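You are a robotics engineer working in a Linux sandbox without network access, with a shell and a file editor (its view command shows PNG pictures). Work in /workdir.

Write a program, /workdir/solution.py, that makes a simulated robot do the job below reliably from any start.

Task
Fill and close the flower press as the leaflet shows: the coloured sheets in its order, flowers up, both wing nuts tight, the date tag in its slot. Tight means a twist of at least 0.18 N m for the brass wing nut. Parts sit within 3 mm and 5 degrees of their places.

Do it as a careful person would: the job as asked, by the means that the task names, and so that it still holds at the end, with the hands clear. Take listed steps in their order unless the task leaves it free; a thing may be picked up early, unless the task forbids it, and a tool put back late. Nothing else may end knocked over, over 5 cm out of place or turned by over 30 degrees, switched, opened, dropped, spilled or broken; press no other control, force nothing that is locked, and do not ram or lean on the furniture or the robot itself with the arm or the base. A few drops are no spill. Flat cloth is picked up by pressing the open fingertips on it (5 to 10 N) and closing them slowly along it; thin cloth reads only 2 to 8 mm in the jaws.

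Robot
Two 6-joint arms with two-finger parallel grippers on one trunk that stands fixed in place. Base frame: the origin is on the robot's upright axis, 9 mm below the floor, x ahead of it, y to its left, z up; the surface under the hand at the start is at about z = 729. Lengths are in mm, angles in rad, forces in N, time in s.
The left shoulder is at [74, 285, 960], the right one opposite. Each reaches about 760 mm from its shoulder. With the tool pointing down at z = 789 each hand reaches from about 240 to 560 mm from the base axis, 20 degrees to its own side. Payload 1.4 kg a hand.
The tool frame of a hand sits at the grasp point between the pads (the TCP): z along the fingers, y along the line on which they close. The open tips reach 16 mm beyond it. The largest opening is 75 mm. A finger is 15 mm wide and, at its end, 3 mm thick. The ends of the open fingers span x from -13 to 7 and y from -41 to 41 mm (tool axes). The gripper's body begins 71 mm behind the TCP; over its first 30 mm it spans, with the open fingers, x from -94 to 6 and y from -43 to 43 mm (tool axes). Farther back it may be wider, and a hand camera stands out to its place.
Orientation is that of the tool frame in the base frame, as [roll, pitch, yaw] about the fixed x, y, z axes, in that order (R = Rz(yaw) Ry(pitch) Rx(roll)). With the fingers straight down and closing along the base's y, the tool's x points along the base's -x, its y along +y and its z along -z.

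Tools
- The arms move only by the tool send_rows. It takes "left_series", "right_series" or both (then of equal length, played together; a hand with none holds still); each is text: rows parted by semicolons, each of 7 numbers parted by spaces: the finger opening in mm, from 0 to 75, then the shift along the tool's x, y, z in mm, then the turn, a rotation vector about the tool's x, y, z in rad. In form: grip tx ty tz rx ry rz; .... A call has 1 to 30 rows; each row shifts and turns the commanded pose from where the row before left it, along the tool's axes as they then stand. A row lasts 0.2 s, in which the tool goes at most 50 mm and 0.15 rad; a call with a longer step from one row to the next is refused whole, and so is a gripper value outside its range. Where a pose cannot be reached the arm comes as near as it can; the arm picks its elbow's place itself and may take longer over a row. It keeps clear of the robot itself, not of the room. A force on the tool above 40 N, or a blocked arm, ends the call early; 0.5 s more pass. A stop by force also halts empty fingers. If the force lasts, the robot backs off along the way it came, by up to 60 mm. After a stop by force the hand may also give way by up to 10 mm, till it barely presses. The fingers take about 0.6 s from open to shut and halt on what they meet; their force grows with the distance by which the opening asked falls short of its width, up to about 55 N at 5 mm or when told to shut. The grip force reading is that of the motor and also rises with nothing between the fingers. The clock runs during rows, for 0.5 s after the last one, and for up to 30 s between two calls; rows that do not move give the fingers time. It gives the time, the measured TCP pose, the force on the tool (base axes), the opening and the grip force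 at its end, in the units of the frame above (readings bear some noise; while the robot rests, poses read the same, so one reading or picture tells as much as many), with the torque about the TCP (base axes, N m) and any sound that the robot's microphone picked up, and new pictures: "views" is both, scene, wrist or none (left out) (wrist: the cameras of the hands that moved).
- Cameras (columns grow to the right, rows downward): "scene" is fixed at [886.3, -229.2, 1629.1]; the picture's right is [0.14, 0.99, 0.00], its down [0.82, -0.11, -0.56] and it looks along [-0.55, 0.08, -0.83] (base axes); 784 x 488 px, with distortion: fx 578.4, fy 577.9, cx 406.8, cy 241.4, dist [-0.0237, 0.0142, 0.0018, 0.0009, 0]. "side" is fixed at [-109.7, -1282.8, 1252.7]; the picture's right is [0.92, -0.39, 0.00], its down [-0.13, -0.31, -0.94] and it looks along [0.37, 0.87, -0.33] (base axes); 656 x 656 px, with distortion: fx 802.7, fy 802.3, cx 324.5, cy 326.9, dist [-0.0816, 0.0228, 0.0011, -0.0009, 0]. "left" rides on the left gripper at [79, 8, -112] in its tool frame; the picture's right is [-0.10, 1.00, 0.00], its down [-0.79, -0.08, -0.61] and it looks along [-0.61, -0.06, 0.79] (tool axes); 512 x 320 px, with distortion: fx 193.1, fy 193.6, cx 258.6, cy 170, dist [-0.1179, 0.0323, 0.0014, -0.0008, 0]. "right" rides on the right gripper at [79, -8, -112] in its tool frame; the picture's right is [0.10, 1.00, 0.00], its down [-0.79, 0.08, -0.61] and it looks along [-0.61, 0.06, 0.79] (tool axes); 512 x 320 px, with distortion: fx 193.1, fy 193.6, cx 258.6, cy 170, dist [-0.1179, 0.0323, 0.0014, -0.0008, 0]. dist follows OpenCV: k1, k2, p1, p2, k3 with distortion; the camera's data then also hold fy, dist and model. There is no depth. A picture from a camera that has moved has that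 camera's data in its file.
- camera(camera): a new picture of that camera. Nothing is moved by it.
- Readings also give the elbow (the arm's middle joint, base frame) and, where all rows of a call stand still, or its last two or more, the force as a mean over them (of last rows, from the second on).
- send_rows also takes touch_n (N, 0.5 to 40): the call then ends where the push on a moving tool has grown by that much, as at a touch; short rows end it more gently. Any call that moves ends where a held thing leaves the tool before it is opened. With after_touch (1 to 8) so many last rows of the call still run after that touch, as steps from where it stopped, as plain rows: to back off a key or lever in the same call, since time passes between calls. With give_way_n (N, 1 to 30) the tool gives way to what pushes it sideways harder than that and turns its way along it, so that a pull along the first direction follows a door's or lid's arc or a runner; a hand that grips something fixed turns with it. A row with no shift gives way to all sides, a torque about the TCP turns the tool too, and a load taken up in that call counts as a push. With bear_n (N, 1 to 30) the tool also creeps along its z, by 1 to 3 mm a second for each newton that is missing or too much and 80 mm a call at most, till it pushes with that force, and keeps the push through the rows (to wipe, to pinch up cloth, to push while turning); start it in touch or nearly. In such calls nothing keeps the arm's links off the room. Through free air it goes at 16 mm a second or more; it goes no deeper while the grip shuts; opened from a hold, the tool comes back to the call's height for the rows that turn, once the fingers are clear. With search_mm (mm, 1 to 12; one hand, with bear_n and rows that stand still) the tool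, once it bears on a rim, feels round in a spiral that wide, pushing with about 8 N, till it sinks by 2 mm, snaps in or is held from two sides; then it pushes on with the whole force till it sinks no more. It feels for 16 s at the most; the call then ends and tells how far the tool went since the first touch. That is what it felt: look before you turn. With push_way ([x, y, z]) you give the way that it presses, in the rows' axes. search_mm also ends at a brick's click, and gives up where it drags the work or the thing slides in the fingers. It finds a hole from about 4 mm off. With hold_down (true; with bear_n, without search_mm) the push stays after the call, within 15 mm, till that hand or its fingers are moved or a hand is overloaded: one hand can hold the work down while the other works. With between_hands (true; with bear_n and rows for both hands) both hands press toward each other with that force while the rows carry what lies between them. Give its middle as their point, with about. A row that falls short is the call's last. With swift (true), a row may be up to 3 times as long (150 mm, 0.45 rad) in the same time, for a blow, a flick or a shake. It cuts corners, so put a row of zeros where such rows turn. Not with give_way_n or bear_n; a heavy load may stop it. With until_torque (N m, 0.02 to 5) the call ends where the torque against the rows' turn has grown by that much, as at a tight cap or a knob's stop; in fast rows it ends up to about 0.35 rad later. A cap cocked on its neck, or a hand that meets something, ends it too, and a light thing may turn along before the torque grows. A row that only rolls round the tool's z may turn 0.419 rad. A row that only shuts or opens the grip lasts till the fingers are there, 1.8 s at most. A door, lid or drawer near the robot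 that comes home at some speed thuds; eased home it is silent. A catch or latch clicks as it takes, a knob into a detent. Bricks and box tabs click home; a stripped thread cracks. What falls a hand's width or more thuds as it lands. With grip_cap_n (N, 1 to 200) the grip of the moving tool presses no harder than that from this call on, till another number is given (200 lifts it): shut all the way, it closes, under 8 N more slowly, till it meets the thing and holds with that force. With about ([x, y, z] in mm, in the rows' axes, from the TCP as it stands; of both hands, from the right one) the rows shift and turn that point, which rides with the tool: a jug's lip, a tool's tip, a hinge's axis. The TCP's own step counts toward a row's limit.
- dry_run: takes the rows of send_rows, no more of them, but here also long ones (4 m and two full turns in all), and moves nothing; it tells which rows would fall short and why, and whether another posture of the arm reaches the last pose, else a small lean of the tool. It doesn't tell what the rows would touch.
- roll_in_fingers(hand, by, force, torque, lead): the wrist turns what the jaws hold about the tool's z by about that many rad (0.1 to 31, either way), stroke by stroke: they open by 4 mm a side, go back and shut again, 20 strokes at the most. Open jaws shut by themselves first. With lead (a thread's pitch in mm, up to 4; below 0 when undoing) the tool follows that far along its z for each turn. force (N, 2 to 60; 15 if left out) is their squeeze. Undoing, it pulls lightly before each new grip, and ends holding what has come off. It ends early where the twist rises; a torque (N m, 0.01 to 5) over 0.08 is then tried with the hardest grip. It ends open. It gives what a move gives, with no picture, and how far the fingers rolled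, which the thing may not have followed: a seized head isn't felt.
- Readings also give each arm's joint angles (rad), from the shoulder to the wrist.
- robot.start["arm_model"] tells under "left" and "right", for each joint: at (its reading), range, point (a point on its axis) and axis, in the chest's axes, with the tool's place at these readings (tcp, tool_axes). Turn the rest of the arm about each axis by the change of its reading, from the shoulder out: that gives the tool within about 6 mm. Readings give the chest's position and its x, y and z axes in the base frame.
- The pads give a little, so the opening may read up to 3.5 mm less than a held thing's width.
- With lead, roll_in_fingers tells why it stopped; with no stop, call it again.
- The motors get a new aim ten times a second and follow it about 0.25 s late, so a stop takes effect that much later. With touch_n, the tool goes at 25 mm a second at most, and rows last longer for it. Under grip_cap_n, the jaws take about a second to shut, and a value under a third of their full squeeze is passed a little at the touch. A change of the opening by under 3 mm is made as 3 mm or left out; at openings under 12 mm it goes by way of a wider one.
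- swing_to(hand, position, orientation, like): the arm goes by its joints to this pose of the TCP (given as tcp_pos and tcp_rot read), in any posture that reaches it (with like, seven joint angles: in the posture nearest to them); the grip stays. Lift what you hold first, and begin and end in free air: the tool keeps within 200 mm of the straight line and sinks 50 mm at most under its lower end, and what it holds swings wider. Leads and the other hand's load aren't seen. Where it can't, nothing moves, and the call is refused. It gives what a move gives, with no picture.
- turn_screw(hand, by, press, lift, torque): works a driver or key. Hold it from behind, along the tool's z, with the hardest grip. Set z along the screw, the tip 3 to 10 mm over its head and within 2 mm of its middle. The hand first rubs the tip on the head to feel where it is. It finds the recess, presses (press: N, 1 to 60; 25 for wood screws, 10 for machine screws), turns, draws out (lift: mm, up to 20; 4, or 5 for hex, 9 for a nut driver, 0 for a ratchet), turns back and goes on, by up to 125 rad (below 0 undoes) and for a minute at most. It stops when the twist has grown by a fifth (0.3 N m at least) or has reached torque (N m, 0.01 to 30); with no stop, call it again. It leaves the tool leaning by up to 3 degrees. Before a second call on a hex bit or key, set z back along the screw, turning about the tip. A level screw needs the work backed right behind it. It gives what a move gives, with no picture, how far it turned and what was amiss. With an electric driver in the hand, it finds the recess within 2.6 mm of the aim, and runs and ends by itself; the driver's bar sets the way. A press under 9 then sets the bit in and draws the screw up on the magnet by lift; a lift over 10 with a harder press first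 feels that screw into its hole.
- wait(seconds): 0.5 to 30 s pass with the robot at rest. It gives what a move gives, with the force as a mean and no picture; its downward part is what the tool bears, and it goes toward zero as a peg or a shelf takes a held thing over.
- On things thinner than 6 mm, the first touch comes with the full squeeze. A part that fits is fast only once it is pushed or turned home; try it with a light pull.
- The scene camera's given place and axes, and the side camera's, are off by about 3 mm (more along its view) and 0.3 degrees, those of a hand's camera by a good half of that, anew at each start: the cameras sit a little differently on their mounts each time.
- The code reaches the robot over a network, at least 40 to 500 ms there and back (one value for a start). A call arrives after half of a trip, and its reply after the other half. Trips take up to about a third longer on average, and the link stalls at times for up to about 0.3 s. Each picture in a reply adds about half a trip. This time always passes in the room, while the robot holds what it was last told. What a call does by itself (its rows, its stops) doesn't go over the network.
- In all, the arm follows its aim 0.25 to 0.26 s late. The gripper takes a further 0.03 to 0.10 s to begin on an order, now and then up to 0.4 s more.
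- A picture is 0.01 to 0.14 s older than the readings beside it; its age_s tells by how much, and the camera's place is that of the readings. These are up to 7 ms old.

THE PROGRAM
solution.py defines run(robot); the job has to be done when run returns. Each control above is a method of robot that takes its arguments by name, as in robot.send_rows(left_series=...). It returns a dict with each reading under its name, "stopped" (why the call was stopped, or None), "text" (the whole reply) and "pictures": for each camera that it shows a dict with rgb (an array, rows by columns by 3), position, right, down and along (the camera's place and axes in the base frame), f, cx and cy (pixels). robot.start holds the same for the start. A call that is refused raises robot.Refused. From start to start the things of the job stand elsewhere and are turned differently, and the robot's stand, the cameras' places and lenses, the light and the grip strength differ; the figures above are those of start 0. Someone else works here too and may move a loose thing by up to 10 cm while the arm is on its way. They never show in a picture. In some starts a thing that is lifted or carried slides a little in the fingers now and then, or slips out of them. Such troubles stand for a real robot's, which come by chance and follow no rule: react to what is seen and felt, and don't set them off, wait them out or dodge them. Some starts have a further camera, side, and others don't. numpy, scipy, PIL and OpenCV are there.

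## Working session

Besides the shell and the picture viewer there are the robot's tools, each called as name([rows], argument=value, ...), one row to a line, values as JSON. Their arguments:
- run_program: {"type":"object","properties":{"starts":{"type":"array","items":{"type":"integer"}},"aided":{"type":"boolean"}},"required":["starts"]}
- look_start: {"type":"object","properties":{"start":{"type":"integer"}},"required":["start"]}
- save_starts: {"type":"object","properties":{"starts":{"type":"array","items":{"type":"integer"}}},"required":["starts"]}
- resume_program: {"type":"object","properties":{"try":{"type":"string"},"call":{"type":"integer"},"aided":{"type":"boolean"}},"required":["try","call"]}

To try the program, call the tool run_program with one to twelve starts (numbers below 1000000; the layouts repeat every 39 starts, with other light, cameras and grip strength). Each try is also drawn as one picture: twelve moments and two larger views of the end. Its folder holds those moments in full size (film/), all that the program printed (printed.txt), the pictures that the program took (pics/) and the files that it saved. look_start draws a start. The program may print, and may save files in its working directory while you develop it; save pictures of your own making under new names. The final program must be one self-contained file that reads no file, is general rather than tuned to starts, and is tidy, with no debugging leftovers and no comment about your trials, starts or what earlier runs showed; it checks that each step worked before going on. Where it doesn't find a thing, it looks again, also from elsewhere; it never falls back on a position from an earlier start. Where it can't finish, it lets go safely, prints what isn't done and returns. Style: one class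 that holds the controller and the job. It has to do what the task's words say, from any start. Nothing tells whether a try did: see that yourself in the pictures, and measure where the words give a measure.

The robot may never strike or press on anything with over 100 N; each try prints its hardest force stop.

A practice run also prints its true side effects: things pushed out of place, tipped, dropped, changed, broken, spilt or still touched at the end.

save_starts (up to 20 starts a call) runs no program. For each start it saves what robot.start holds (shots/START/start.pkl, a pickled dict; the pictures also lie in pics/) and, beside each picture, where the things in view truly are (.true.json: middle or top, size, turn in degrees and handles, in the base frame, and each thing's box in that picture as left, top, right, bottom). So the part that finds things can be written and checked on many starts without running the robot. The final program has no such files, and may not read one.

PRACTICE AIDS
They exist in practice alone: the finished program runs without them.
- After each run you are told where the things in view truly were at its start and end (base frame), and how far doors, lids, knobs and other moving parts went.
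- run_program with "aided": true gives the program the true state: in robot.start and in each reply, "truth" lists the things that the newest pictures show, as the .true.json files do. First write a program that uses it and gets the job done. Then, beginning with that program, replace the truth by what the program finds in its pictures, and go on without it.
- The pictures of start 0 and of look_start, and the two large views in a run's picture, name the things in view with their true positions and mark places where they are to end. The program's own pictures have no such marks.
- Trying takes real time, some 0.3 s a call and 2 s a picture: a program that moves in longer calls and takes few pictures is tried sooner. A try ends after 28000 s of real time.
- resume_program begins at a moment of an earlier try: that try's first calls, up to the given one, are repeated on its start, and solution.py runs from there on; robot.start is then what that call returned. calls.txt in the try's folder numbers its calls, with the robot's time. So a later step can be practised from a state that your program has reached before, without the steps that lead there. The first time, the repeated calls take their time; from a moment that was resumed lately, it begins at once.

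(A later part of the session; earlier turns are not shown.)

run_program(starts=[40,45,47,48,72,69])

```text
start 40: the program ran to its end; ended at 295 s after 122 calls; force stops 0; side effects: none; picture: runs/023_start40/film.png
truly, at the start (base frame, mm): corrugated spacer middle [374.0, 250.0, 743.0], turned -89.0 degrees; daisy blotter sheet middle [563.0, -237.0, 742.0], turned -89.0 degrees; corrugated spacer middle [464.0, 251.0, 743.0], turned -89.0 degrees; violet blotter sheet middle [383.0, -240.0, 742.0], turned -89.0 degrees; corrugated spacer middle [554.0, 253.0, 743.0], turned -89.0 degrees; poppy blotter sheet middle [653.0, -236.0, 742.0], turned -89.0 degrees; corrugated spacer middle [644.0, 254.0, 743.0], turned -89.0 degrees; fern blotter sheet middle [473.0, -239.0, 742.0], turned -89.0 degrees; corrugated spacer middle [587.0, 8.0, 743.0], turned -89.0 degrees; flower press top middle [669.0, 10.0, 747.0], turned -89.0 degrees; brass washer middle [388.0, 60.0, 741.0], turned -89.0 degrees; brass washer middle [390.0, -50.0, 741.0], turned -89.0 degrees; date tag middle [389.0, 5.0, 756.0], turned -89.0 degrees; brass wing nut middle [316.0, 13.0, 733.0], turned 3.0 degrees; brass wing nut middle [346.0, -48.0, 738.0], turned -123.0 degrees; flower press base middle [502.0, 7.0, 768.0], turned -89.0 degrees
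truly, at the end (base frame, mm): corrugated spacer middle [374.0, 250.0, 743.0], turned -89.0 degrees; daisy blotter sheet middle [563.0, -237.0, 742.0], turned -89.0 degrees; corrugated spacer middle [464.0, 251.0, 743.0], turned -89.0 degrees; violet blotter sheet middle [383.0, -240.0, 742.0], turned -89.0 degrees; corrugated spacer middle [554.0, 253.0, 743.0], turned -89.0 degrees; poppy blotter sheet middle [653.0, -236.0, 742.0], turned -89.0 degrees; corrugated spacer middle [644.0, 254.0, 743.0], turned -89.0 degrees; fern blotter sheet middle [473.0, -239.0, 742.0], turned -89.0 degrees; corrugated spacer middle [587.0, 8.0, 743.0], turned -89.0 degrees; flower press top middle [669.0, 10.0, 747.0], turned -89.0 degrees; brass washer middle [388.0, 60.0, 741.0], turned -89.0 degrees; brass washer middle [390.0, -50.0, 741.0], turned -89.0 degrees; date tag middle [389.0, 5.0, 756.0], turned -89.0 degrees; brass wing nut middle [501.0, 85.0, 800.0], turned -28.0 degrees; brass wing nut middle [503.0, -71.0, 800.0], turned 32.0 degrees; badge press lever middle [414.0, 550.0, 1069.0], turned to -0.0 degrees (shut 0.0, open 70.0)
truly, parts that move: badge press lever turns from 0 (shut) to 70 (open) degrees: -0 at the start, -0 to -0 on the way, -0 at the end
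Trying again: the nut isn't where it was.
Trying again: no hand can take the nut as it lies.
calls 122 real 311 s, of it robot 287 s

start 45: the program ran to its end; ended at 259 s after 109 calls; force stops 0; side effects: none; picture: runs/023_start45/film.png
truly, at the start (base frame, mm): corrugated spacer middle [260.0, 209.0, 745.0], turned -84.0 degrees; daisy blotter sheet middle [487.0, -260.0, 744.0], turned -84.0 degrees; corrugated spacer middle [349.0, 218.0, 745.0], turned -84.0 degrees; violet blotter sheet middle [308.0, -278.0, 744.0], turned -84.0 degrees; corrugated spacer middle [439.0, 227.0, 745.0], turned -84.0 degrees; poppy blotter sheet middle [577.0, -252.0, 744.0], turned -84.0 degrees; corrugated spacer middle [529.0, 236.0, 745.0], turned -84.0 degrees; fern blotter sheet middle [398.0, -269.0, 744.0], turned -84.0 degrees; corrugated spacer middle [491.0, -14.0, 745.0], turned -84.0 degrees; flower press top middle [573.0, -6.0, 749.0], turned -84.0 degrees; brass washer middle [289.0, 21.0, 743.0], turned -84.0 degrees; brass washer middle [300.0, -88.0, 743.0], turned -84.0 degrees; date tag middle [294.0, -33.0, 758.0], turned -84.0 degrees; brass wing nut middle [189.0, 123.0, 731.0], turned -178.0 degrees; brass wing nut middle [225.0, 39.0, 740.0], turned -42.0 degrees; flower press base middle [407.0, -22.0, 770.0], turned -84.0 degrees
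truly, at the end (base frame, mm): corrugated spacer middle [260.0, 209.0, 745.0], turned -84.0 degrees; daisy blotter sheet middle [487.0, -260.0, 744.0], turned -84.0 degrees; corrugated spacer middle [349.0, 218.0, 745.0], turned -84.0 degrees; violet blotter sheet middle [308.0, -278.0, 744.0], turned -84.0 degrees; corrugated spacer middle [439.0, 227.0, 745.0], turned -84.0 degrees; poppy blotter sheet middle [577.0, -251.0, 744.0], turned -84.0 degrees; corrugated spacer middle [529.0, 236.0, 745.0], turned -84.0 degrees; fern blotter sheet middle [398.0, -269.0, 744.0], turned -84.0 degrees; corrugated spacer middle [491.0, -14.0, 745.0], turned -84.0 degrees; flower press top middle [573.0, -6.0, 749.0], turned -84.0 degrees; brass washer middle [289.0, 21.0, 743.0], turned -84.0 degrees; brass washer middle [300.0, -88.0, 743.0], turned -84.0 degrees; date tag middle [294.0, -33.0, 758.0], turned -84.0 degrees; brass wing nut middle [398.0, 56.0, 803.0], turned 67.0 degrees; brass wing nut middle [414.0, -100.0, 803.0], turned -173.0 degrees; badge press lever middle [275.0, 512.0, 1071.0], turned to -0.0 degrees (shut 0.0, open 70.0)
truly, parts that move: badge press lever turns from 0 (shut) to 70 (open) degrees: -0 at the start, -0 to -0 on the way, -0 at the end
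calls 109 real 276 s, of it robot 262 s

start 47: the program ran to its end; ended at 377 s after 146 calls; force stops 0; side effects: none; picture: runs/023_start47/film.png
truly, at the start (base frame, mm): corrugated spacer middle [282.0, 185.0, 742.0], turned -86.0 degrees; daisy blotter sheet middle [495.0, -291.0, 741.0], turned -86.0 degrees; corrugated spacer middle [372.0, 191.0, 742.0], turned -86.0 degrees; violet blotter sheet middle [315.0, -304.0, 741.0], turned -86.0 degrees; corrugated spacer middle [462.0, 198.0, 742.0], turned -86.0 degrees; poppy blotter sheet middle [585.0, -285.0, 741.0], turned -86.0 degrees; corrugated spacer middle [551.0, 204.0, 742.0], turned -86.0 degrees; fern blotter sheet middle [405.0, -297.0, 741.0], turned -86.0 degrees; corrugated spacer middle [506.0, -45.0, 742.0], turned -86.0 degrees; flower press top middle [588.0, -39.0, 746.0], turned -86.0 degrees; brass washer middle [305.0, -4.0, 741.0], turned -86.0 degrees; brass washer middle [312.0, -113.0, 741.0], turned -86.0 degrees; date tag middle [309.0, -58.0, 755.0], turned -86.0 degrees; brass wing nut middle [455.0, 84.0, 738.0], turned 2.0 degrees; brass wing nut middle [233.0, -135.0, 726.0], turned 52.0 degrees; flower press base middle [421.0, -51.0, 768.0], turned -86.0 degrees
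truly, at the end (base frame, mm): corrugated spacer middle [282.0, 185.0, 742.0], turned -86.0 degrees; daisy blotter sheet middle [495.0, -291.0, 741.0], turned -86.0 degrees; corrugated spacer middle [372.0, 191.0, 742.0], turned -86.0 degrees; violet blotter sheet middle [315.0, -304.0, 741.0], turned -86.0 degrees; corrugated spacer middle [462.0, 198.0, 742.0], turned -86.0 degrees; poppy blotter sheet middle [585.0, -285.0, 741.0], turned -86.0 degrees; corrugated spacer middle [551.0, 204.0, 742.0], turned -86.0 degrees; fern blotter sheet middle [405.0, -297.0, 741.0], turned -86.0 degrees; corrugated spacer middle [506.0, -45.0, 742.0], turned -86.0 degrees; flower press top middle [588.0, -39.0, 746.0], turned -86.0 degrees; brass washer middle [305.0, -4.0, 741.0], turned -86.0 degrees; brass washer middle [312.0, -113.0, 741.0], turned -86.0 degrees; date tag middle [309.0, -58.0, 755.0], turned -86.0 degrees; brass wing nut middle [416.0, 28.0, 800.0], turned 155.0 degrees; brass wing nut middle [426.0, -128.0, 800.0], turned -175.0 degrees; badge press lever middle [307.0, 488.0, 1069.0], turned to -0.0 degrees (shut 0.0, open 70.0)
truly, parts that move: badge press lever turns from 0 (shut) to 70 (open) degrees: -0 at the start, -0 to -0 on the way, -0 at the end
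calls 146 real 412 s, of it robot 387 s

start 48: the program ran to its end; ended at 515 s after 211 calls; force stops 0; side effects: none; picture: runs/023_start48/film.png
truly, at the start (base frame, mm): corrugated spacer middle [310.0, 235.0, 744.0], turned -93.0 degrees; daisy blotter sheet middle [467.0, -263.0, 743.0], turned -93.0 degrees; corrugated spacer middle [399.0, 231.0, 744.0], turned -93.0 degrees; violet blotter sheet middle [287.0, -255.0, 743.0], turned -93.0 degrees; corrugated spacer middle [489.0, 227.0, 744.0], turned -93.0 degrees; poppy blotter sheet middle [557.0, -267.0, 743.0], turned -93.0 degrees; corrugated spacer middle [579.0, 223.0, 744.0], turned -93.0 degrees; fern blotter sheet middle [377.0, -259.0, 743.0], turned -93.0 degrees; corrugated spacer middle [506.0, -19.0, 744.0], turned -93.0 degrees; flower press top middle [588.0, -23.0, 748.0], turned -93.0 degrees; brass washer middle [311.0, 45.0, 743.0], turned -93.0 degrees; brass washer middle [306.0, -65.0, 743.0], turned -93.0 degrees; date tag middle [308.0, -10.0, 757.0], turned -93.0 degrees; brass wing nut middle [236.0, 135.0, 729.0], turned 83.0 degrees; brass wing nut middle [263.0, -101.0, 740.0], turned 169.0 degrees; flower press base middle [421.0, -15.0, 769.0], turned -93.0 degrees
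truly, at the end (base frame, mm): corrugated spacer middle [310.0, 235.0, 744.0], turned -93.0 degrees; daisy blotter sheet middle [467.0, -263.0, 743.0], turned -93.0 degrees; corrugated spacer middle [399.0, 231.0, 744.0], turned -93.0 degrees; violet blotter sheet middle [287.0, -255.0, 743.0], turned -93.0 degrees; corrugated spacer middle [489.0, 227.0, 744.0], turned -93.0 degrees; poppy blotter sheet middle [557.0, -267.0, 743.0], turned -93.0 degrees; corrugated spacer middle [579.0, 223.0, 744.0], turned -93.0 degrees; fern blotter sheet middle [377.0, -259.0, 743.0], turned -93.0 degrees; corrugated spacer middle [506.0, -19.0, 744.0], turned -93.0 degrees; flower press top middle [588.0, -23.0, 748.0], turned -93.0 degrees; brass washer middle [311.0, 45.0, 743.0], turned -93.0 degrees; brass washer middle [306.0, -65.0, 743.0], turned -93.0 degrees; date tag middle [308.0, -10.0, 757.0], turned -93.0 degrees; brass wing nut middle [425.0, 62.0, 802.0], turned 128.0 degrees; brass wing nut middle [417.0, -94.0, 802.0], turned 9.0 degrees; badge press lever middle [368.0, 533.0, 1070.0], turned to -0.0 degrees (shut 0.0, open 70.0)
truly, parts that move: badge press lever turns from 0 (shut) to 70 (open) degrees: -0 at the start, -0 to -0 on the way, -0 at the end
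Trying again: the nut doesn't go in.
calls 211 real 533 s, of it robot 495 s

start 72: the program ran to its end; ended at 594 s after 230 calls; force stops 0; side effects: none; picture: runs/023_start72/film.png
truly, at the start (base frame, mm): corrugated spacer middle [298.0, 210.0, 740.0], turned -88.0 degrees; daisy blotter sheet middle [494.0, -274.0, 739.0], turned -88.0 degrees; corrugated spacer middle [388.0, 213.0, 740.0], turned -88.0 degrees; violet blotter sheet middle [314.0, -280.0, 739.0], turned -88.0 degrees; corrugated spacer middle [478.0, 216.0, 740.0], turned -88.0 degrees; poppy blotter sheet middle [584.0, -271.0, 739.0], turned -88.0 degrees; corrugated spacer middle [568.0, 219.0, 740.0], turned -88.0 degrees; fern blotter sheet middle [404.0, -277.0, 739.0], turned -88.0 degrees; corrugated spacer middle [514.0, -28.0, 740.0], turned -88.0 degrees; flower press top middle [596.0, -25.0, 744.0], turned -88.0 degrees; brass washer middle [314.0, 20.0, 738.0], turned -88.0 degrees; brass washer middle [318.0, -90.0, 738.0], turned -88.0 degrees; date tag middle [316.0, -35.0, 753.0], turned -88.0 degrees; brass wing nut middle [645.0, 183.0, 724.0], turned 97.0 degrees; brass wing nut middle [248.0, -299.0, 726.0], turned 87.0 degrees; badge press lever middle [333.0, 511.0, 1066.0], turned to -0.0 degrees (shut 0.0, open 70.0)
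truly, at the end (base frame, mm): corrugated spacer middle [298.0, 210.0, 740.0], turned -88.0 degrees; daisy blotter sheet middle [494.0, -274.0, 739.0], turned -88.0 degrees; corrugated spacer middle [388.0, 213.0, 740.0], turned -88.0 degrees; violet blotter sheet middle [314.0, -280.0, 739.0], turned -88.0 degrees; corrugated spacer middle [478.0, 216.0, 740.0], turned -88.0 degrees; poppy blotter sheet middle [584.0, -271.0, 739.0], turned -88.0 degrees; corrugated spacer middle [568.0, 219.0, 740.0], turned -88.0 degrees; fern blotter sheet middle [404.0, -277.0, 739.0], turned -88.0 degrees; corrugated spacer middle [514.0, -28.0, 740.0], turned -88.0 degrees; flower press top middle [596.0, -25.0, 744.0], turned -88.0 degrees; brass washer middle [314.0, 20.0, 738.0], turned -88.0 degrees; brass washer middle [318.0, -90.0, 738.0], turned -88.0 degrees; date tag middle [316.0, -35.0, 753.0], turned -88.0 degrees; brass wing nut middle [427.0, 47.0, 798.0], turned -49.0 degrees; brass wing nut middle [431.0, -109.0, 798.0], turned -147.0 degrees; badge press lever middle [333.0, 511.0, 1066.0], turned to -0.0 degrees (shut 0.0, open 70.0)
truly, parts that move: badge press lever turns from 0 (shut) to 70 (open) degrees: -0 at the start, -0 to -0 on the way, -0 at the end
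calls 230 real 618 s, of it robot 568 s

start 69: the program ran to its end; ended at 301 s after 130 calls; force stops 0; side effects: none; picture: runs/023_start69/film.png
truly, at the start (base frame, mm): corrugated spacer middle [243.0, 159.0, 738.0], turned -94.0 degrees; daisy blotter sheet middle [388.0, -342.0, 737.0], turned -94.0 degrees; corrugated spacer middle [333.0, 153.0, 738.0], turned -94.0 degrees; violet blotter sheet middle [208.0, -329.0, 737.0], turned -94.0 degrees; corrugated spacer middle [423.0, 146.0, 738.0], turned -94.0 degrees; poppy blotter sheet middle [477.0, -349.0, 737.0], turned -94.0 degrees; corrugated spacer middle [512.0, 140.0, 738.0], turned -94.0 degrees; fern blotter sheet middle [298.0, -336.0, 737.0], turned -94.0 degrees; corrugated spacer middle [433.0, -100.0, 738.0], turned -94.0 degrees; flower press top middle [515.0, -106.0, 742.0], turned -94.0 degrees; brass washer middle [240.0, -31.0, 737.0], turned -94.0 degrees; brass washer middle [232.0, -141.0, 737.0], turned -94.0 degrees; date tag middle [236.0, -86.0, 751.0], turned -94.0 degrees; brass wing nut middle [180.0, -210.0, 734.0], turned -33.0 degrees; brass wing nut middle [266.0, -92.0, 734.0], turned 171.0 degrees; flower press base middle [348.0, -94.0, 764.0], turned -94.0 degrees
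truly, at the end (base frame, mm): corrugated spacer middle [243.0, 159.0, 738.0], turned -94.0 degrees; daisy blotter sheet middle [388.0, -342.0, 737.0], turned -94.0 degrees; corrugated spacer middle [333.0, 153.0, 738.0], turned -94.0 degrees; violet blotter sheet middle [208.0, -329.0, 737.0], turned -95.0 degrees; corrugated spacer middle [423.0, 146.0, 738.0], turned -94.0 degrees; poppy blotter sheet middle [477.0, -349.0, 737.0], turned -94.0 degrees; corrugated spacer middle [512.0, 140.0, 738.0], turned -94.0 degrees; fern blotter sheet middle [298.0, -336.0, 737.0], turned -94.0 degrees; corrugated spacer middle [433.0, -100.0, 738.0], turned -94.0 degrees; flower press top middle [515.0, -106.0, 742.0], turned -94.0 degrees; brass washer middle [240.0, -31.0, 737.0], turned -94.0 degrees; brass washer middle [232.0, -141.0, 737.0], turned -94.0 degrees; date tag middle [236.0, -86.0, 751.0], turned -94.0 degrees; brass wing nut middle [342.0, -171.0, 796.0], turned 7.0 degrees; brass wing nut middle [354.0, -16.0, 796.0], turned 147.0 degrees; badge press lever middle [309.0, 455.0, 1065.0], turned to -0.0 degrees (shut 0.0, open 70.0)
truly, parts that move: badge press lever turns from 0 (shut) to 70 (open) degrees: -0 at the start, -0 to -0 on the way, -0 at the end
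Trying again: the right arm didn't finish a move (out of reach).
calls 130 real 316 s, of it robot 297 s
```

```bash
cd /workdir && ls && ls dev src && wc -l src/*.py && cat dev/build.sh dev/sum.sh dev/res.sh && ls runs | tail -20
```

```text
__pycache__
dev
pics
runs
shots
solution.py
src
start0
v
dev:
_all.py
ba.py
ba2.py
boot.py
build.sh
crop.py
ed.py
exp10.py
exp2.py
exp3.py
exp4.py
exp5.py
exp6.py
exp7.py
exp8.py
exp9.py
fing.py
fit0.py
geo0.py
hook.py
hyst.py
lag.py
lib.py
mont.py
notes.py
ov.py
rec.py
res.sh
short.py
sum.sh
survey.py
survey2.py
t1.py
t10.py
t11.py
t12.py
t13.py
t14.py
t15.py
t16.py
t17.py
t18.py
t19.py
t2.py
t20.py
t21.py
t22.py
t3.py
t4.py
t5.py
t6.py
t7.py
t8.py
t9.py
t_leaf.py
t_mk.py
t_nut.py
t_nut2.py
t_nuts.py
t_plan.py
t_rec.py
t_stroke.py
t_tray.py
trays.pkl
v004.pkl

src:
a_geom.py
b_vision.py
c_kit.py
d_ctrl.py
e_look.py
f_plan.py
g_job.py
z_run.py
  128 src/a_geom.py
  225 src/b_vision.py
  268 src/c_kit.py
  275 src/d_ctrl.py
  270 src/e_look.py
  192 src/f_plan.py
  300 src/g_job.py
    4 src/z_run.py
 1662 total
#!/bin/bash
cd /workdir
if [ "$1" = final ]; then cat src/[a-z]_*.py > solution.py; else cat src/[a-z]_*.py dev/rec.py "$@" > solution.py; fi
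python3 -m py_compile solution.py && wc -l solution.py
#!/bin/bash
# brief account of runs: time per part, landings, troubles
for d in /workdir/runs/$1*; do echo "## $(basename $d)"; awk '/=====/{if(n)printf "%s:%d ",n,substr($2,2)-t; n=substr($4,1,3) "@" $1; t=substr($2,2)} /!! advance/{printf "!"} END{print n}' $d/dbg.txt; done
#!/bin/bash
# res.sh RUN N [extra.py]: build a solution that goes on from state N of RUN
cd /workdir; python3 - "$1" "$2" > /tmp/res.py <<'PY'
import sys,glob,base64,zlib
d=glob.glob('/workdir/runs/'+sys.argv[1].replace('_','_start')+'*')[0]
print("def experiment(robot):\n    s = _resume(robot, %r, %s)\n    globals().get('trial', FlowerPress.run)(s)"%(base64.b64encode(zlib.compress(open(d+'/s%04d.pkl'%int(sys.argv[2]),'rb').read())).decode(),sys.argv[2]))
PY
dev/build.sh dev/hook.py /tmp/res.py $3
019_start47
020_start40
020_start42
020_start43
020_start45
020_start47
020_start48
021_start40
021_start43
021_start45
021_start47
021_start48
021_start72
022_start0
023_start40
023_start45
023_start47
023_start48
023_start69
023_start72
```

```bash
cd /workdir && cat src/a_geom.py src/c_kit.py
```

```text
"""Fills and closes the flower press.

All work is planned in the frame of the tray: its origin is under the middle of the press, on the
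tray's top, with x away from the robot, y along the press and z up (mm). The arms' readings are too
rough for the fits, so each hand takes its true place from the edges that its camera sees.
"""
from contextlib import contextmanager, suppress
from functools import lru_cache
from itertools import chain, islice, permutations, product, takewhile
from types import SimpleNamespace

import cv2
import numpy as np
from scipy.ndimage import binary_fill_holes
from scipy.spatial.transform import Rotation

inv, norm, rad = np.linalg.inv, np.linalg.norm, np.radians
HANDS = ("left", "right")


# ---------------------------------------------------------------- rigid motions

def pose(shift=(0, 0, 0), turn=(0, 0, 0)):
    """A 4 x 4 pose from a shift and a turn (a matrix or a rotation vector)."""
    turn = np.asarray(turn, float)
    out = np.eye(4)
    out[:3, :3] = turn if turn.ndim == 2 else cv2.Rodrigues(turn)[0]
    out[:3, 3] = shift
    return out


def flat(x, y, z, yaw=0.0):
    return pose((x, y, z), (0, 0, yaw))


def carry(frame, points):
    return np.asarray(points, float) @ frame[:3, :3].T + frame[:3, 3]


def turn_of(frame):
    return Rotation.from_matrix(frame[:3, :3]).as_rotvec()


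def yaw_of(frame):
    return np.arctan2(frame[1, 0] - frame[0, 1], frame[0, 0] + frame[1, 1])


def tilt_of(frame):
    return np.arccos(np.clip(frame[2, 2], -1, 1))


def wrap(angle, period=2 * np.pi):
    return (angle + period / 2) % period - period / 2


def gap(goal, now):
    """The shift and the turn, both in the outer axes, that lead from one pose to another."""
    return np.r_[goal[:3, 3] - now[:3, 3], turn_of(goal[:3, :3] @ now[:3, :3].T)]


def nudge(frame, step):
    """A pose shifted, and turned about its own origin, in the outer axes."""
    step = np.r_[step, np.zeros(6 - len(step))]
    return pose(frame[:3, 3] + step[:3], cv2.Rodrigues(step[3:])[0] @ frame[:3, :3])


def raised(frame, height):
    return nudge(frame, (0, 0, height))


def at_height(frame, z):
    return raised(frame, z - frame[2, 3])


def hand_down(place, yaw, pitch=0.0, lean=0.0):
    """A tool pose with the fingers down. At yaw 0 the camera is on the robot's side; pitch turns
    about the closing line and lowers the camera, lean lowers the finger on the tool's +y side."""
    return pose(place, Rotation.from_euler("ZXY", [yaw, -lean, np.pi - pitch]).as_matrix())


# ---------------------------------------------------------------- arm kinematics

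def arm_linkage(model, chest):
    keep = [i for i, axis in enumerate(model["axis"]) if norm(axis) > 0.5]
    axes = np.array(model["axis"], float)[keep] @ chest[:3, :3].T
    tool = pose(model["tcp"], Rotation.from_matrix(np.transpose(model["tool_axes"])).as_matrix())
    return SimpleNamespace(
        keep=keep, axes=axes / norm(axes, axis=1)[:, None], tool=chest @ tool,
        points=carry(chest, np.array(model["point"])[keep]),
        at=np.array(model["at"])[keep], limits=np.array(model["range"])[keep])


def forward(linkage, joints):
    """The tool's pose and the arm's Jacobian at these joint angles."""
    frame, axes, points = np.eye(4), [], []
    for axis, point, angle in zip(linkage.axes, linkage.points, joints - linkage.at):
        axes.append(frame[:3, :3] @ axis)
        points.append(carry(frame, point))
        turn = cv2.Rodrigues(axis * angle)[0]
        frame = frame @ pose(point - turn @ point, turn)
    frame = frame @ linkage.tool
    return frame, np.c_[np.cross(axes, frame[:3, 3] - points), axes].T


def joints_for(linkage, goal):
    """Joint angles of the elbow-up posture at a tool pose (base frame); out of reach, the arm is
    straight. The three middle axes are parallel and the last two meet in the wrist."""
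    axes, points = linkage.axes, linkage.points
    spin = lambda k, angle: cv2.Rodrigues(axes[k] * angle)[0]
    angle = lambda k, a, b: np.arctan2(np.linalg.det([axes[k], a, b]), a @ b - (a @ axes[k]) * (b @ axes[k]))
    whole = goal @ inv(linkage.tool)
    wrist = points[5] + axes[5] * ((points[4] - points[5]) @ axes[5])
    out = carry(whole, wrist) - points[0]
    heading = angle(0, wrist - points[0], out)
    out, turn = spin(0, -heading) @ out + points[0], spin(0, -heading) @ whole[:3, :3]
    aside = np.arcsin(np.clip(axes[1] @ turn @ axes[5], -1, 1)) - np.arcsin(axes[1] @ axes[5])
    aside *= np.sign(np.linalg.det([axes[4], axes[5], axes[1]]))
    pitch = angle(1, spin(4, aside) @ axes[5], turn @ axes[5])
    roll = angle(5, axes[4], spin(4, -aside) @ spin(1, -pitch) @ turn @ axes[4])
    links = np.array([points[2] - points[1], points[3] - points[2],
                      out - spin(1, pitch) @ (wrist - points[3]) - points[1]])
    upper, fore, span = links - np.outer(links @ axes[1], axes[1])
    bent = angle(1, upper, fore)
    cosine = (span @ span - upper @ upper - fore @ fore) / (2 * norm(upper) * norm(fore))
    elbow = np.sign(bent) * np.arccos(np.clip(cosine, -1, 1)) - bent
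    shoulder = angle(1, upper + spin(1, elbow) @ fore, span)
    middle = np.array([shoulder, elbow, pitch - shoulder - elbow]) * np.sign(axes[1:4] @ axes[1])
    return wrap(linkage.at + np.r_[heading, middle, aside, roll])


# ---------------------------------------------------------------- shapes of the kit and the hand

RAIL_TOP, BASE_TOP, STUD_TOP, STUD_Y, TABLE = 10.0, 14.0, 74.3, 78.0, -9.0
TABLE_NEAR, TRAY_NEAR, TRAY_FAR = -210.0, -178.0, 201.0
RACK_X, RACK_Y, PEG_X = (-123.0, -33.0, 57.0, 147.0), 245.0, -113.0
THREAD_START, THREAD_PITCH, SLOT_DEPTH = 62.5, 1.0, 9.0
TAG_HOLDER = np.array([(PEG_X - 9, -24, 0), (PEG_X + 9, 24, 9.9)])
SIZES = {"spacer": (52, 180, 4), "sheet": (52, 180, 1.8), "top": (60, 200, 12), "base": (60, 200, BASE_TOP),
         "washer": (22, 22, 3), "nut": (13, 31, 15), "tag": (4, 34, 50)}
PLATES = ("spacer", "sheet", "top")
SHEET_COLOURS = ("yellow", "green", "pink", "blue")


def part_edges(kind, colour):
    z = SIZES[kind][2]
    if kind in ("spacer", "sheet"):
        end = np.array([(26, -90), (26, 90), (3.5, 90), (3.5, 74.5), (-3.5, 74.5), (-3.5, 90), (-26, 90)])
        return np.vstack([level_line(side * end, z + 0.6, colour, z) for side in (1, -1)])
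    if kind == "top":
        holes = [level_line(circle(3.4, 10, 0, y)[::-1], z, colour, trim=0) for y in (STUD_Y, -STUD_Y)]
        return np.vstack(holes + [level_line(rectangle(-30, 30, -100, 100), z, colour, z, trim=7),
                                  level_line(rectangle(-2.6, 2.6, -17.6, 17.6)[::-1], z, colour)])
    if kind == "base":
        return np.vstack([level_line([(30 * s, -66 * s), (30 * s, 66 * s)], z, colour, z) for s in (1, -1)])
    return np.zeros((0, 13))


def part_pieces(kind):
    """A part as the corners of convex bodies."""
    turned = lambda *rings: np.array([(x, y, z) for radius, z in rings for x, y in circle(radius, 24)[1:]])
    upright = lambda shape, half: np.array([(x, y, z) for y, z in shape for x in (-half, half)])
    if kind == "nut":
        wing = np.array([(6, 0.3), (12, 4.4), (15.2, 8.7), (15.1, 12.8), (13.4, 15), (10, 15), (6.9, 11.4), (4.8, 7.2)])
        return [turned((6.05, 0), (5.35, 7.9)), upright(wing, 1), upright(wing * (-1, 1), 1)]
    if kind == "washer":
        return [turned((10.9, 0), (10.9, 3))]
    if kind == "tag":
        return [upright([(side * y, z) for y, z in ((17, 0), (17, 42), (9, 50)) for side in (1, -1)], 2)]
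    x, y, z = SIZES[kind]
    return [box_points((-x / 2, -y / 2, 0), (x / 2, y / 2, z), 500)]


def new_part(kind, colour, frame, state="loose"):
    """A part's origin is the middle of its underside. It is loose, held, placed or lost."""
    half, pieces = np.array(SIZES[kind]) * (0.5, 0.5, 0), part_pieces(kind)
    low, high = -half, half + (0, 0, SIZES[kind][2])
    skin = box_points(low, high, 5) if kind in PLATES else np.vstack(
        [piece * k + piece.mean(0) * (1 - k) for piece in pieces for k in (1, 0.5)])
    return SimpleNamespace(
        kind=kind, colour=colour, name=f"{colour} sheet" if kind == "sheet" else kind, pose=frame, state=state,
        edges=part_edges(kind, colour), pieces=pieces, skin=skin, low=low, high=high, relaid=False, mishaps=0)


def middle_of(part):
    return carry(part.pose, (part.low + part.high) / 2)


def corners_of(part, frame=None):
    return carry(part.pose if frame is None else frame, np.vstack(part.pieces))


def tray_boxes():
    """The table, the tray and what is fixed to it, as the low and high corners of boxes."""
    boxes = [((TABLE_NEAR, -900, -60), (900, 900, TABLE)), ((TRAY_NEAR - 1.5, -360, -20), (TRAY_FAR + 1.5, 360, 0)), TAG_HOLDER]
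    halves = [((TRAY_NEAR, 348, 0), (TRAY_FAR, 360, 16)), ((-38.3, 70.5, 0), (38.3, 108.3, 8)),
              ((-118, 50, 0), (-108, 60, 9)), ((-3, STUD_Y - 3, 0), (3, STUD_Y + 3, STUD_TOP))]
    halves += [((near, y - 4, 0), (far, y + 4, RAIL_TOP))
               for near, far, y in ((57, 198, 50), (-160, 184, RACK_Y - 50), (-160, 184, RACK_Y + 50))]
    return np.sort(np.vstack([boxes, halves, np.multiply(halves, (1, -1, 1))]), axis=1)


def box_distance(points, low, high):
    """The distance of points from a box, below zero inside it."""
    beyond = np.maximum(low - points, points - high)
    return norm(np.maximum(beyond, 0), axis=-1) + np.minimum(beyond.max(-1), 0)


def tray_edges():
    """What is fixed to the tray: its rims, the rails, the cradle of the press, the tag's holder."""
    lines = [level_line(rectangle(-122, -104, -24, 24), 10, "pale", 10),
             level_line([(TRAY_NEAR, 340), (TRAY_NEAR, -340)], 0, "light", 9, step=5),
             level_line([(TRAY_FAR, -340), (TRAY_FAR, 340)], 0, "light", 9, step=5)]
    cradle = np.array([(31, 70.5), (38.3, 70.5), (38.3, 108.3), (-38.3, 108.3), (-38.3, 70.5), (-31, 70.5)])
    for side in (1, -1):
        lines.append(level_line(side * cradle, 8, "pale", 8))
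        lines.append(level_line(side * np.array([(-165, 348), (165, 348)]), 16, "pink", 16, step=6))
        lines.append(level_line(side * np.array([(165, 360), (-165, 360)]), 16, "pink", 16, step=6))
        for near, far, y in ((-160, 184, -RACK_Y), (57, 195, 0), (-160, 184, RACK_Y)):
            y += 50 * side
            lines.append(level_line(rectangle(near, far, y - 4, y + 4), RAIL_TOP, "pale", 10))
    return np.vstack(lines)


FINGER_Z = (15, 8, 0, -10, -20, -30, -40, -50)
FINGER_THICKNESS = (1.9, 3.4, 4.85, 6.45, 9.95, 14.2, 18.3, 22.3)
FINGER_BACK = (-4.2, -10.6, -17.4, -24, -32, -48, -63, -82)
FINGER_FRONT, FINGER_TIP = 8.2, 16.0


def finger_edges(opening):
    """The fingers' outline as their own camera sees it (tool frame)."""
    lines = []
    for side in (1, -1):
        outer = [(FINGER_FRONT, side * (opening / 2 + t), z) for z, t in zip(FINGER_Z, FINGER_THICKNESS)]
        inner = [(x, side * (opening / 2 + 0.14), z) for z, x in zip(FINGER_Z[:4], FINGER_BACK)]
        lines.append(edge_line(outer, "dark", face=(-side, 0, 0), step=2, trim=0))
        if opening > 20:
            lines.append(edge_line(inner, "dark", face=(0, -1, 0), step=4, trim=0))
    return np.vstack(lines)


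def finger_points(opening, side):
    """Corners of one finger (tool frame)."""
    rows = zip((FINGER_TIP,) + FINGER_Z[1:] + (-66,), FINGER_THICKNESS + (23,), FINGER_BACK + (-94,))
    return np.array([(x, side * (opening / 2 + y), z) for z, thickness, back in rows
                     for x in (7.2, back) for y in (0, thickness)])


def box_points(low, high, step):
    axes = [np.linspace(a, b, int(np.ceil((b - a) / step)) + 1) for a, b in zip(low, high)]
    return np.stack(np.meshgrid(*axes, indexing="ij"), -1).reshape(-1, 3)


@lru_cache
def hand_points(opening):
    """Points all over a hand (tool frame), and the room that each of them should have."""
    points = [box_points((-94, -46, -101), (8, 46, -71), 6), box_points((-80, -38, -240), (-5, 38, -101), 20),
              box_points((0, -12, -132), (74, 12, -112), 8), box_points((70, -22, -138), (102, 22, -104), 6)]
    for z in np.r_[FINGER_TIP:0:-2, 0:-66:-5]:
        thickness, back = (np.interp(-z, np.negative(FINGER_Z + (-56,)), sizes)
                           for sizes in (FINGER_THICKNESS + (23,), FINGER_BACK + (-94,)))
        finger = box_points((back, opening / 2, z), (7, opening / 2 + thickness, z), 2.5 if z > 0 else 5)
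        points += [finger, finger * (1, -1, 1)]
    points = np.vstack(points)
    return points, 0.3 + 0.05 * (FINGER_TIP - points[:, 2]).clip(0, 130)


def grip_pose(point, yaw, pitch, lean, under):
    """The tool pose whose pads are centred on a point, with their lowest corner so far under it."""
    pad = np.array([(7, -14), (7, FINGER_TIP), (-3.5, FINGER_TIP), (-17.4, 0)])
    heights = -pad @ (np.sin(pitch), np.cos(pitch))
    first = heights.argmin()
    ends = [[np.interp(heights[first] + under, heights[first::way] + 1e-6 * np.arange(len(pad[first::way])), c)
             for c in pad[first::way].T] for way in (1, -1)]
    x, z = np.mean(ends, 0)
    return hand_down(point, yaw, pitch, lean) @ pose((-x, 0, -z))


def hull_of(view, points):
    return cv2.convexHull(np.clip(project(view, points), -2000, 2000).round().astype(np.int32))


def blank(view, points, margin=3):
    """Marks what a convex body covers as not to be looked at."""
    hull = hull_of(view, points)
    cv2.fillConvexPoly(view.free, hull, 0)
    if margin:
        cv2.polylines(view.free, [hull], True, 0, 2 * margin)


def blank_hand(view, tool, opening, margin=3):
    for side in (1, -1):
        corners = carry(tool, finger_points(opening, side))
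        for first in range(0, len(corners) - 4, 4):
            blank(view, corners[first:first + 8], margin)
    blank(view, carry(tool, box_points((-94, -62, -105), (8, 62, -66), 40)), margin)


def bare_tray():
    points = box_points((-170, -340, 0), (195, 340, 0), 7)
    x, y = points[:, 0], abs(points[:, 1])
    return points[((y > 115) & (y < 148)) | ((x < -48) & (y < 148)) | (x < -160) | (x > 185)]


def balance(view, points=bare_tray(), grey=None):
    """Scales the colours so that the bare tray, where it is seen most steeply, is of the standard
    grey. Returns the colour that it had; the given one stands in if too little tray is in view."""
    pixels = project(view, points[np.argsort(norm(points - view.pose[:3, 3], axis=1))])
    colours = sample(view.smooth, pixels)[sample(view.free, pixels) > 0.99]
    if len(colours) > (25 if grey is None else 250):
        grey = np.median(colours[:max(250, len(colours) // 2)], 0)
    elif grey is None:
        grey = np.median(view.smooth, (0, 1))
    view.smooth = view.smooth * (GREY / np.maximum(grey, 3)).astype(np.float32)
    return grey


def likeness(rgb, colour, least=0.55):
    """How much each pixel is of a colour's hue and at least about as vivid, from 0 to 1."""
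    tint = lambda colours: (colours + 1) / (colours.sum(-1, keepdims=True) + 3) - 1 / 3
    seen, wanted = tint(rgb), tint(np.float32(COLOURS[colour]) * GREY)
    vivid = np.maximum(seen @ wanted / (wanted @ wanted), 0)
    off = norm(seen - vivid[..., None] * wanted, axis=-1) / (0.013 + 0.06 * vivid * norm(wanted))
    return np.exp(-0.5 * off ** 2) * np.clip(4 * (vivid - least), 0, 1)


def brassiness(rgb):
    """Likeness to brass without the halo that it has on a dark ground, and with holes and glints."""
    yellow = rgb @ np.float32((0.45, 0.55, -1))
    rim = np.clip(0.55 * cv2.dilate(yellow, np.ones((5, 5))), 5, 18)
    brass = cv2.dilate(likeness(rgb, "brass"), np.ones((3, 3))) * np.clip((yellow - rim) / 4 + 0.5, 0, 1)
    return np.maximum(brass, cv2.morphologyEx(brass, cv2.MORPH_CLOSE, np.ones((11, 11))) * binary_fill_holes(brass > 0.3))


def plan_of(view, low, high, z, step):
    """The picture as seen from straight above, on the level z: colours, what is in view, places."""
    x, y = np.meshgrid(np.arange(low[0], high[0], step), np.arange(low[1], high[1], step), indexing="ij")
    places = np.stack([x, y, np.full(x.shape, z)], -1)
    pixels = project(view, places)
    return sample(view.smooth, pixels), sample(view.free, pixels) > 0.99, places


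def rack_places():
    """Where the kit's flat parts are laid out: (kind, pose)."""
    places = [(kind, x, y) for x in RACK_X for kind, y in (("spacer", RACK_Y), ("sheet", -RACK_Y))]
    return [(kind, flat(x, y, RAIL_TOP)) for kind, x, y in places + [("spacer", 85, 0), ("top", 167, 0)]]


def colour_on(view, frame, z):
    """How much a plate at this pose looks like wood and like each of the sheets."""
    pixels = project(view, carry(frame, box_points((-20, -70, z), (20, 70, z), 5)))
    colours, free = sample(view.smooth, pixels), sample(view.free, pixels)
    return np.array([(likeness(colours, name) * free).mean() for name in ("wood",) + SHEET_COLOURS])


def name_plates(views):
    """The plates on the racks, with each sheet's colour as the views show it."""
    sheets = [frame for kind, frame in rack_places() if kind == "sheet"]
    votes = np.array([sum(colour_on(view, frame, 3)[1:] for view in views) for frame in sheets])
    order = max(permutations(range(4)), key=lambda order: votes[range(4), order].sum())
    return [new_part("sheet", SHEET_COLOURS[k], frame) for k, frame in zip(order, sheets)] + [
        new_part(kind, "wood", frame) for kind, frame in rack_places() if kind != "sheet"]


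def find_tray(picture, level):
    """The tray's pose in the base frame from one fixed camera, and how many edges bear it out."""
    view, step = view_of(picture), 5.0
    colours, free, places = plan_of(view, (-100, -750), (950, 700), level + RAIL_TOP, step)
    middle = free & (abs(places[..., 0] - 450) < 250) & (abs(places[..., 1]) < 400)
    if middle.sum() < 100:
        return None, 0
    grey = np.median(colours[middle] / (colours[middle].mean(1, keepdims=True) + 1), 0)
    colours = colours * (GREY / grey / np.median(colours[middle])).astype(np.float32)
    tint = norm(colours - colours.mean(2, keepdims=True), axis=2) + 0.3 * colours.mean(2)
    blur = lambda image: cv2.GaussianBlur(image.astype(np.float32), (0, 0), 5)
    tint = np.clip(tint - blur(tint * free) / (blur(free) + 1e-3), -8, 8) * free
    plates = rack_places() + [("base", flat(0, 0, 0))]
    guesses = []
    for yaw in rad(np.arange(-30, 31, 2)):
        pattern = np.zeros((121, 161), np.float32)
        for kind, frame in plates:
            corners = np.array(SIZES[kind]) / 2 * [(1, 1, 0), (1, -1, 0), (-1, -1, 0), (-1, 1, 0)]
            corners = carry(flat(0, 0, 0, yaw) @ frame, corners)[:, 1::-1] / step + (80, 60)
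            cv2.fillConvexPoly(pattern, corners.round().astype(np.int32), 1)
        score = cv2.matchTemplate(tint.astype(np.float32), pattern - blur(pattern), cv2.TM_CCORR)
        row, column = np.unravel_index(score.argmax(), score.shape)
        guesses.append((score.max(), flat(*places[row + 60, column + 80, :2], level, yaw)))
    tray = max(guesses, key=lambda guess: guess[0])[1]
    view.pose = inv(tray) @ view.pose
    balance(view)
    names = ("wood",) + SHEET_COLOURS
    edges = [carry_edges(frame, part_edges(kind, names[colour_on(view, frame, 3).argmax()]))
             for kind, frame in plates]
    fit = fit_edges([(view, np.vstack(edges + [tray_edges()]))], np.zeros(3),
                    (15, 15, 15, 1e-4, 1e-4, 0.05), (6, 6, 4, 2.5, 2, 2))
    return tray @ fit.motion, fit.found * (fit.share > 0.4)
```

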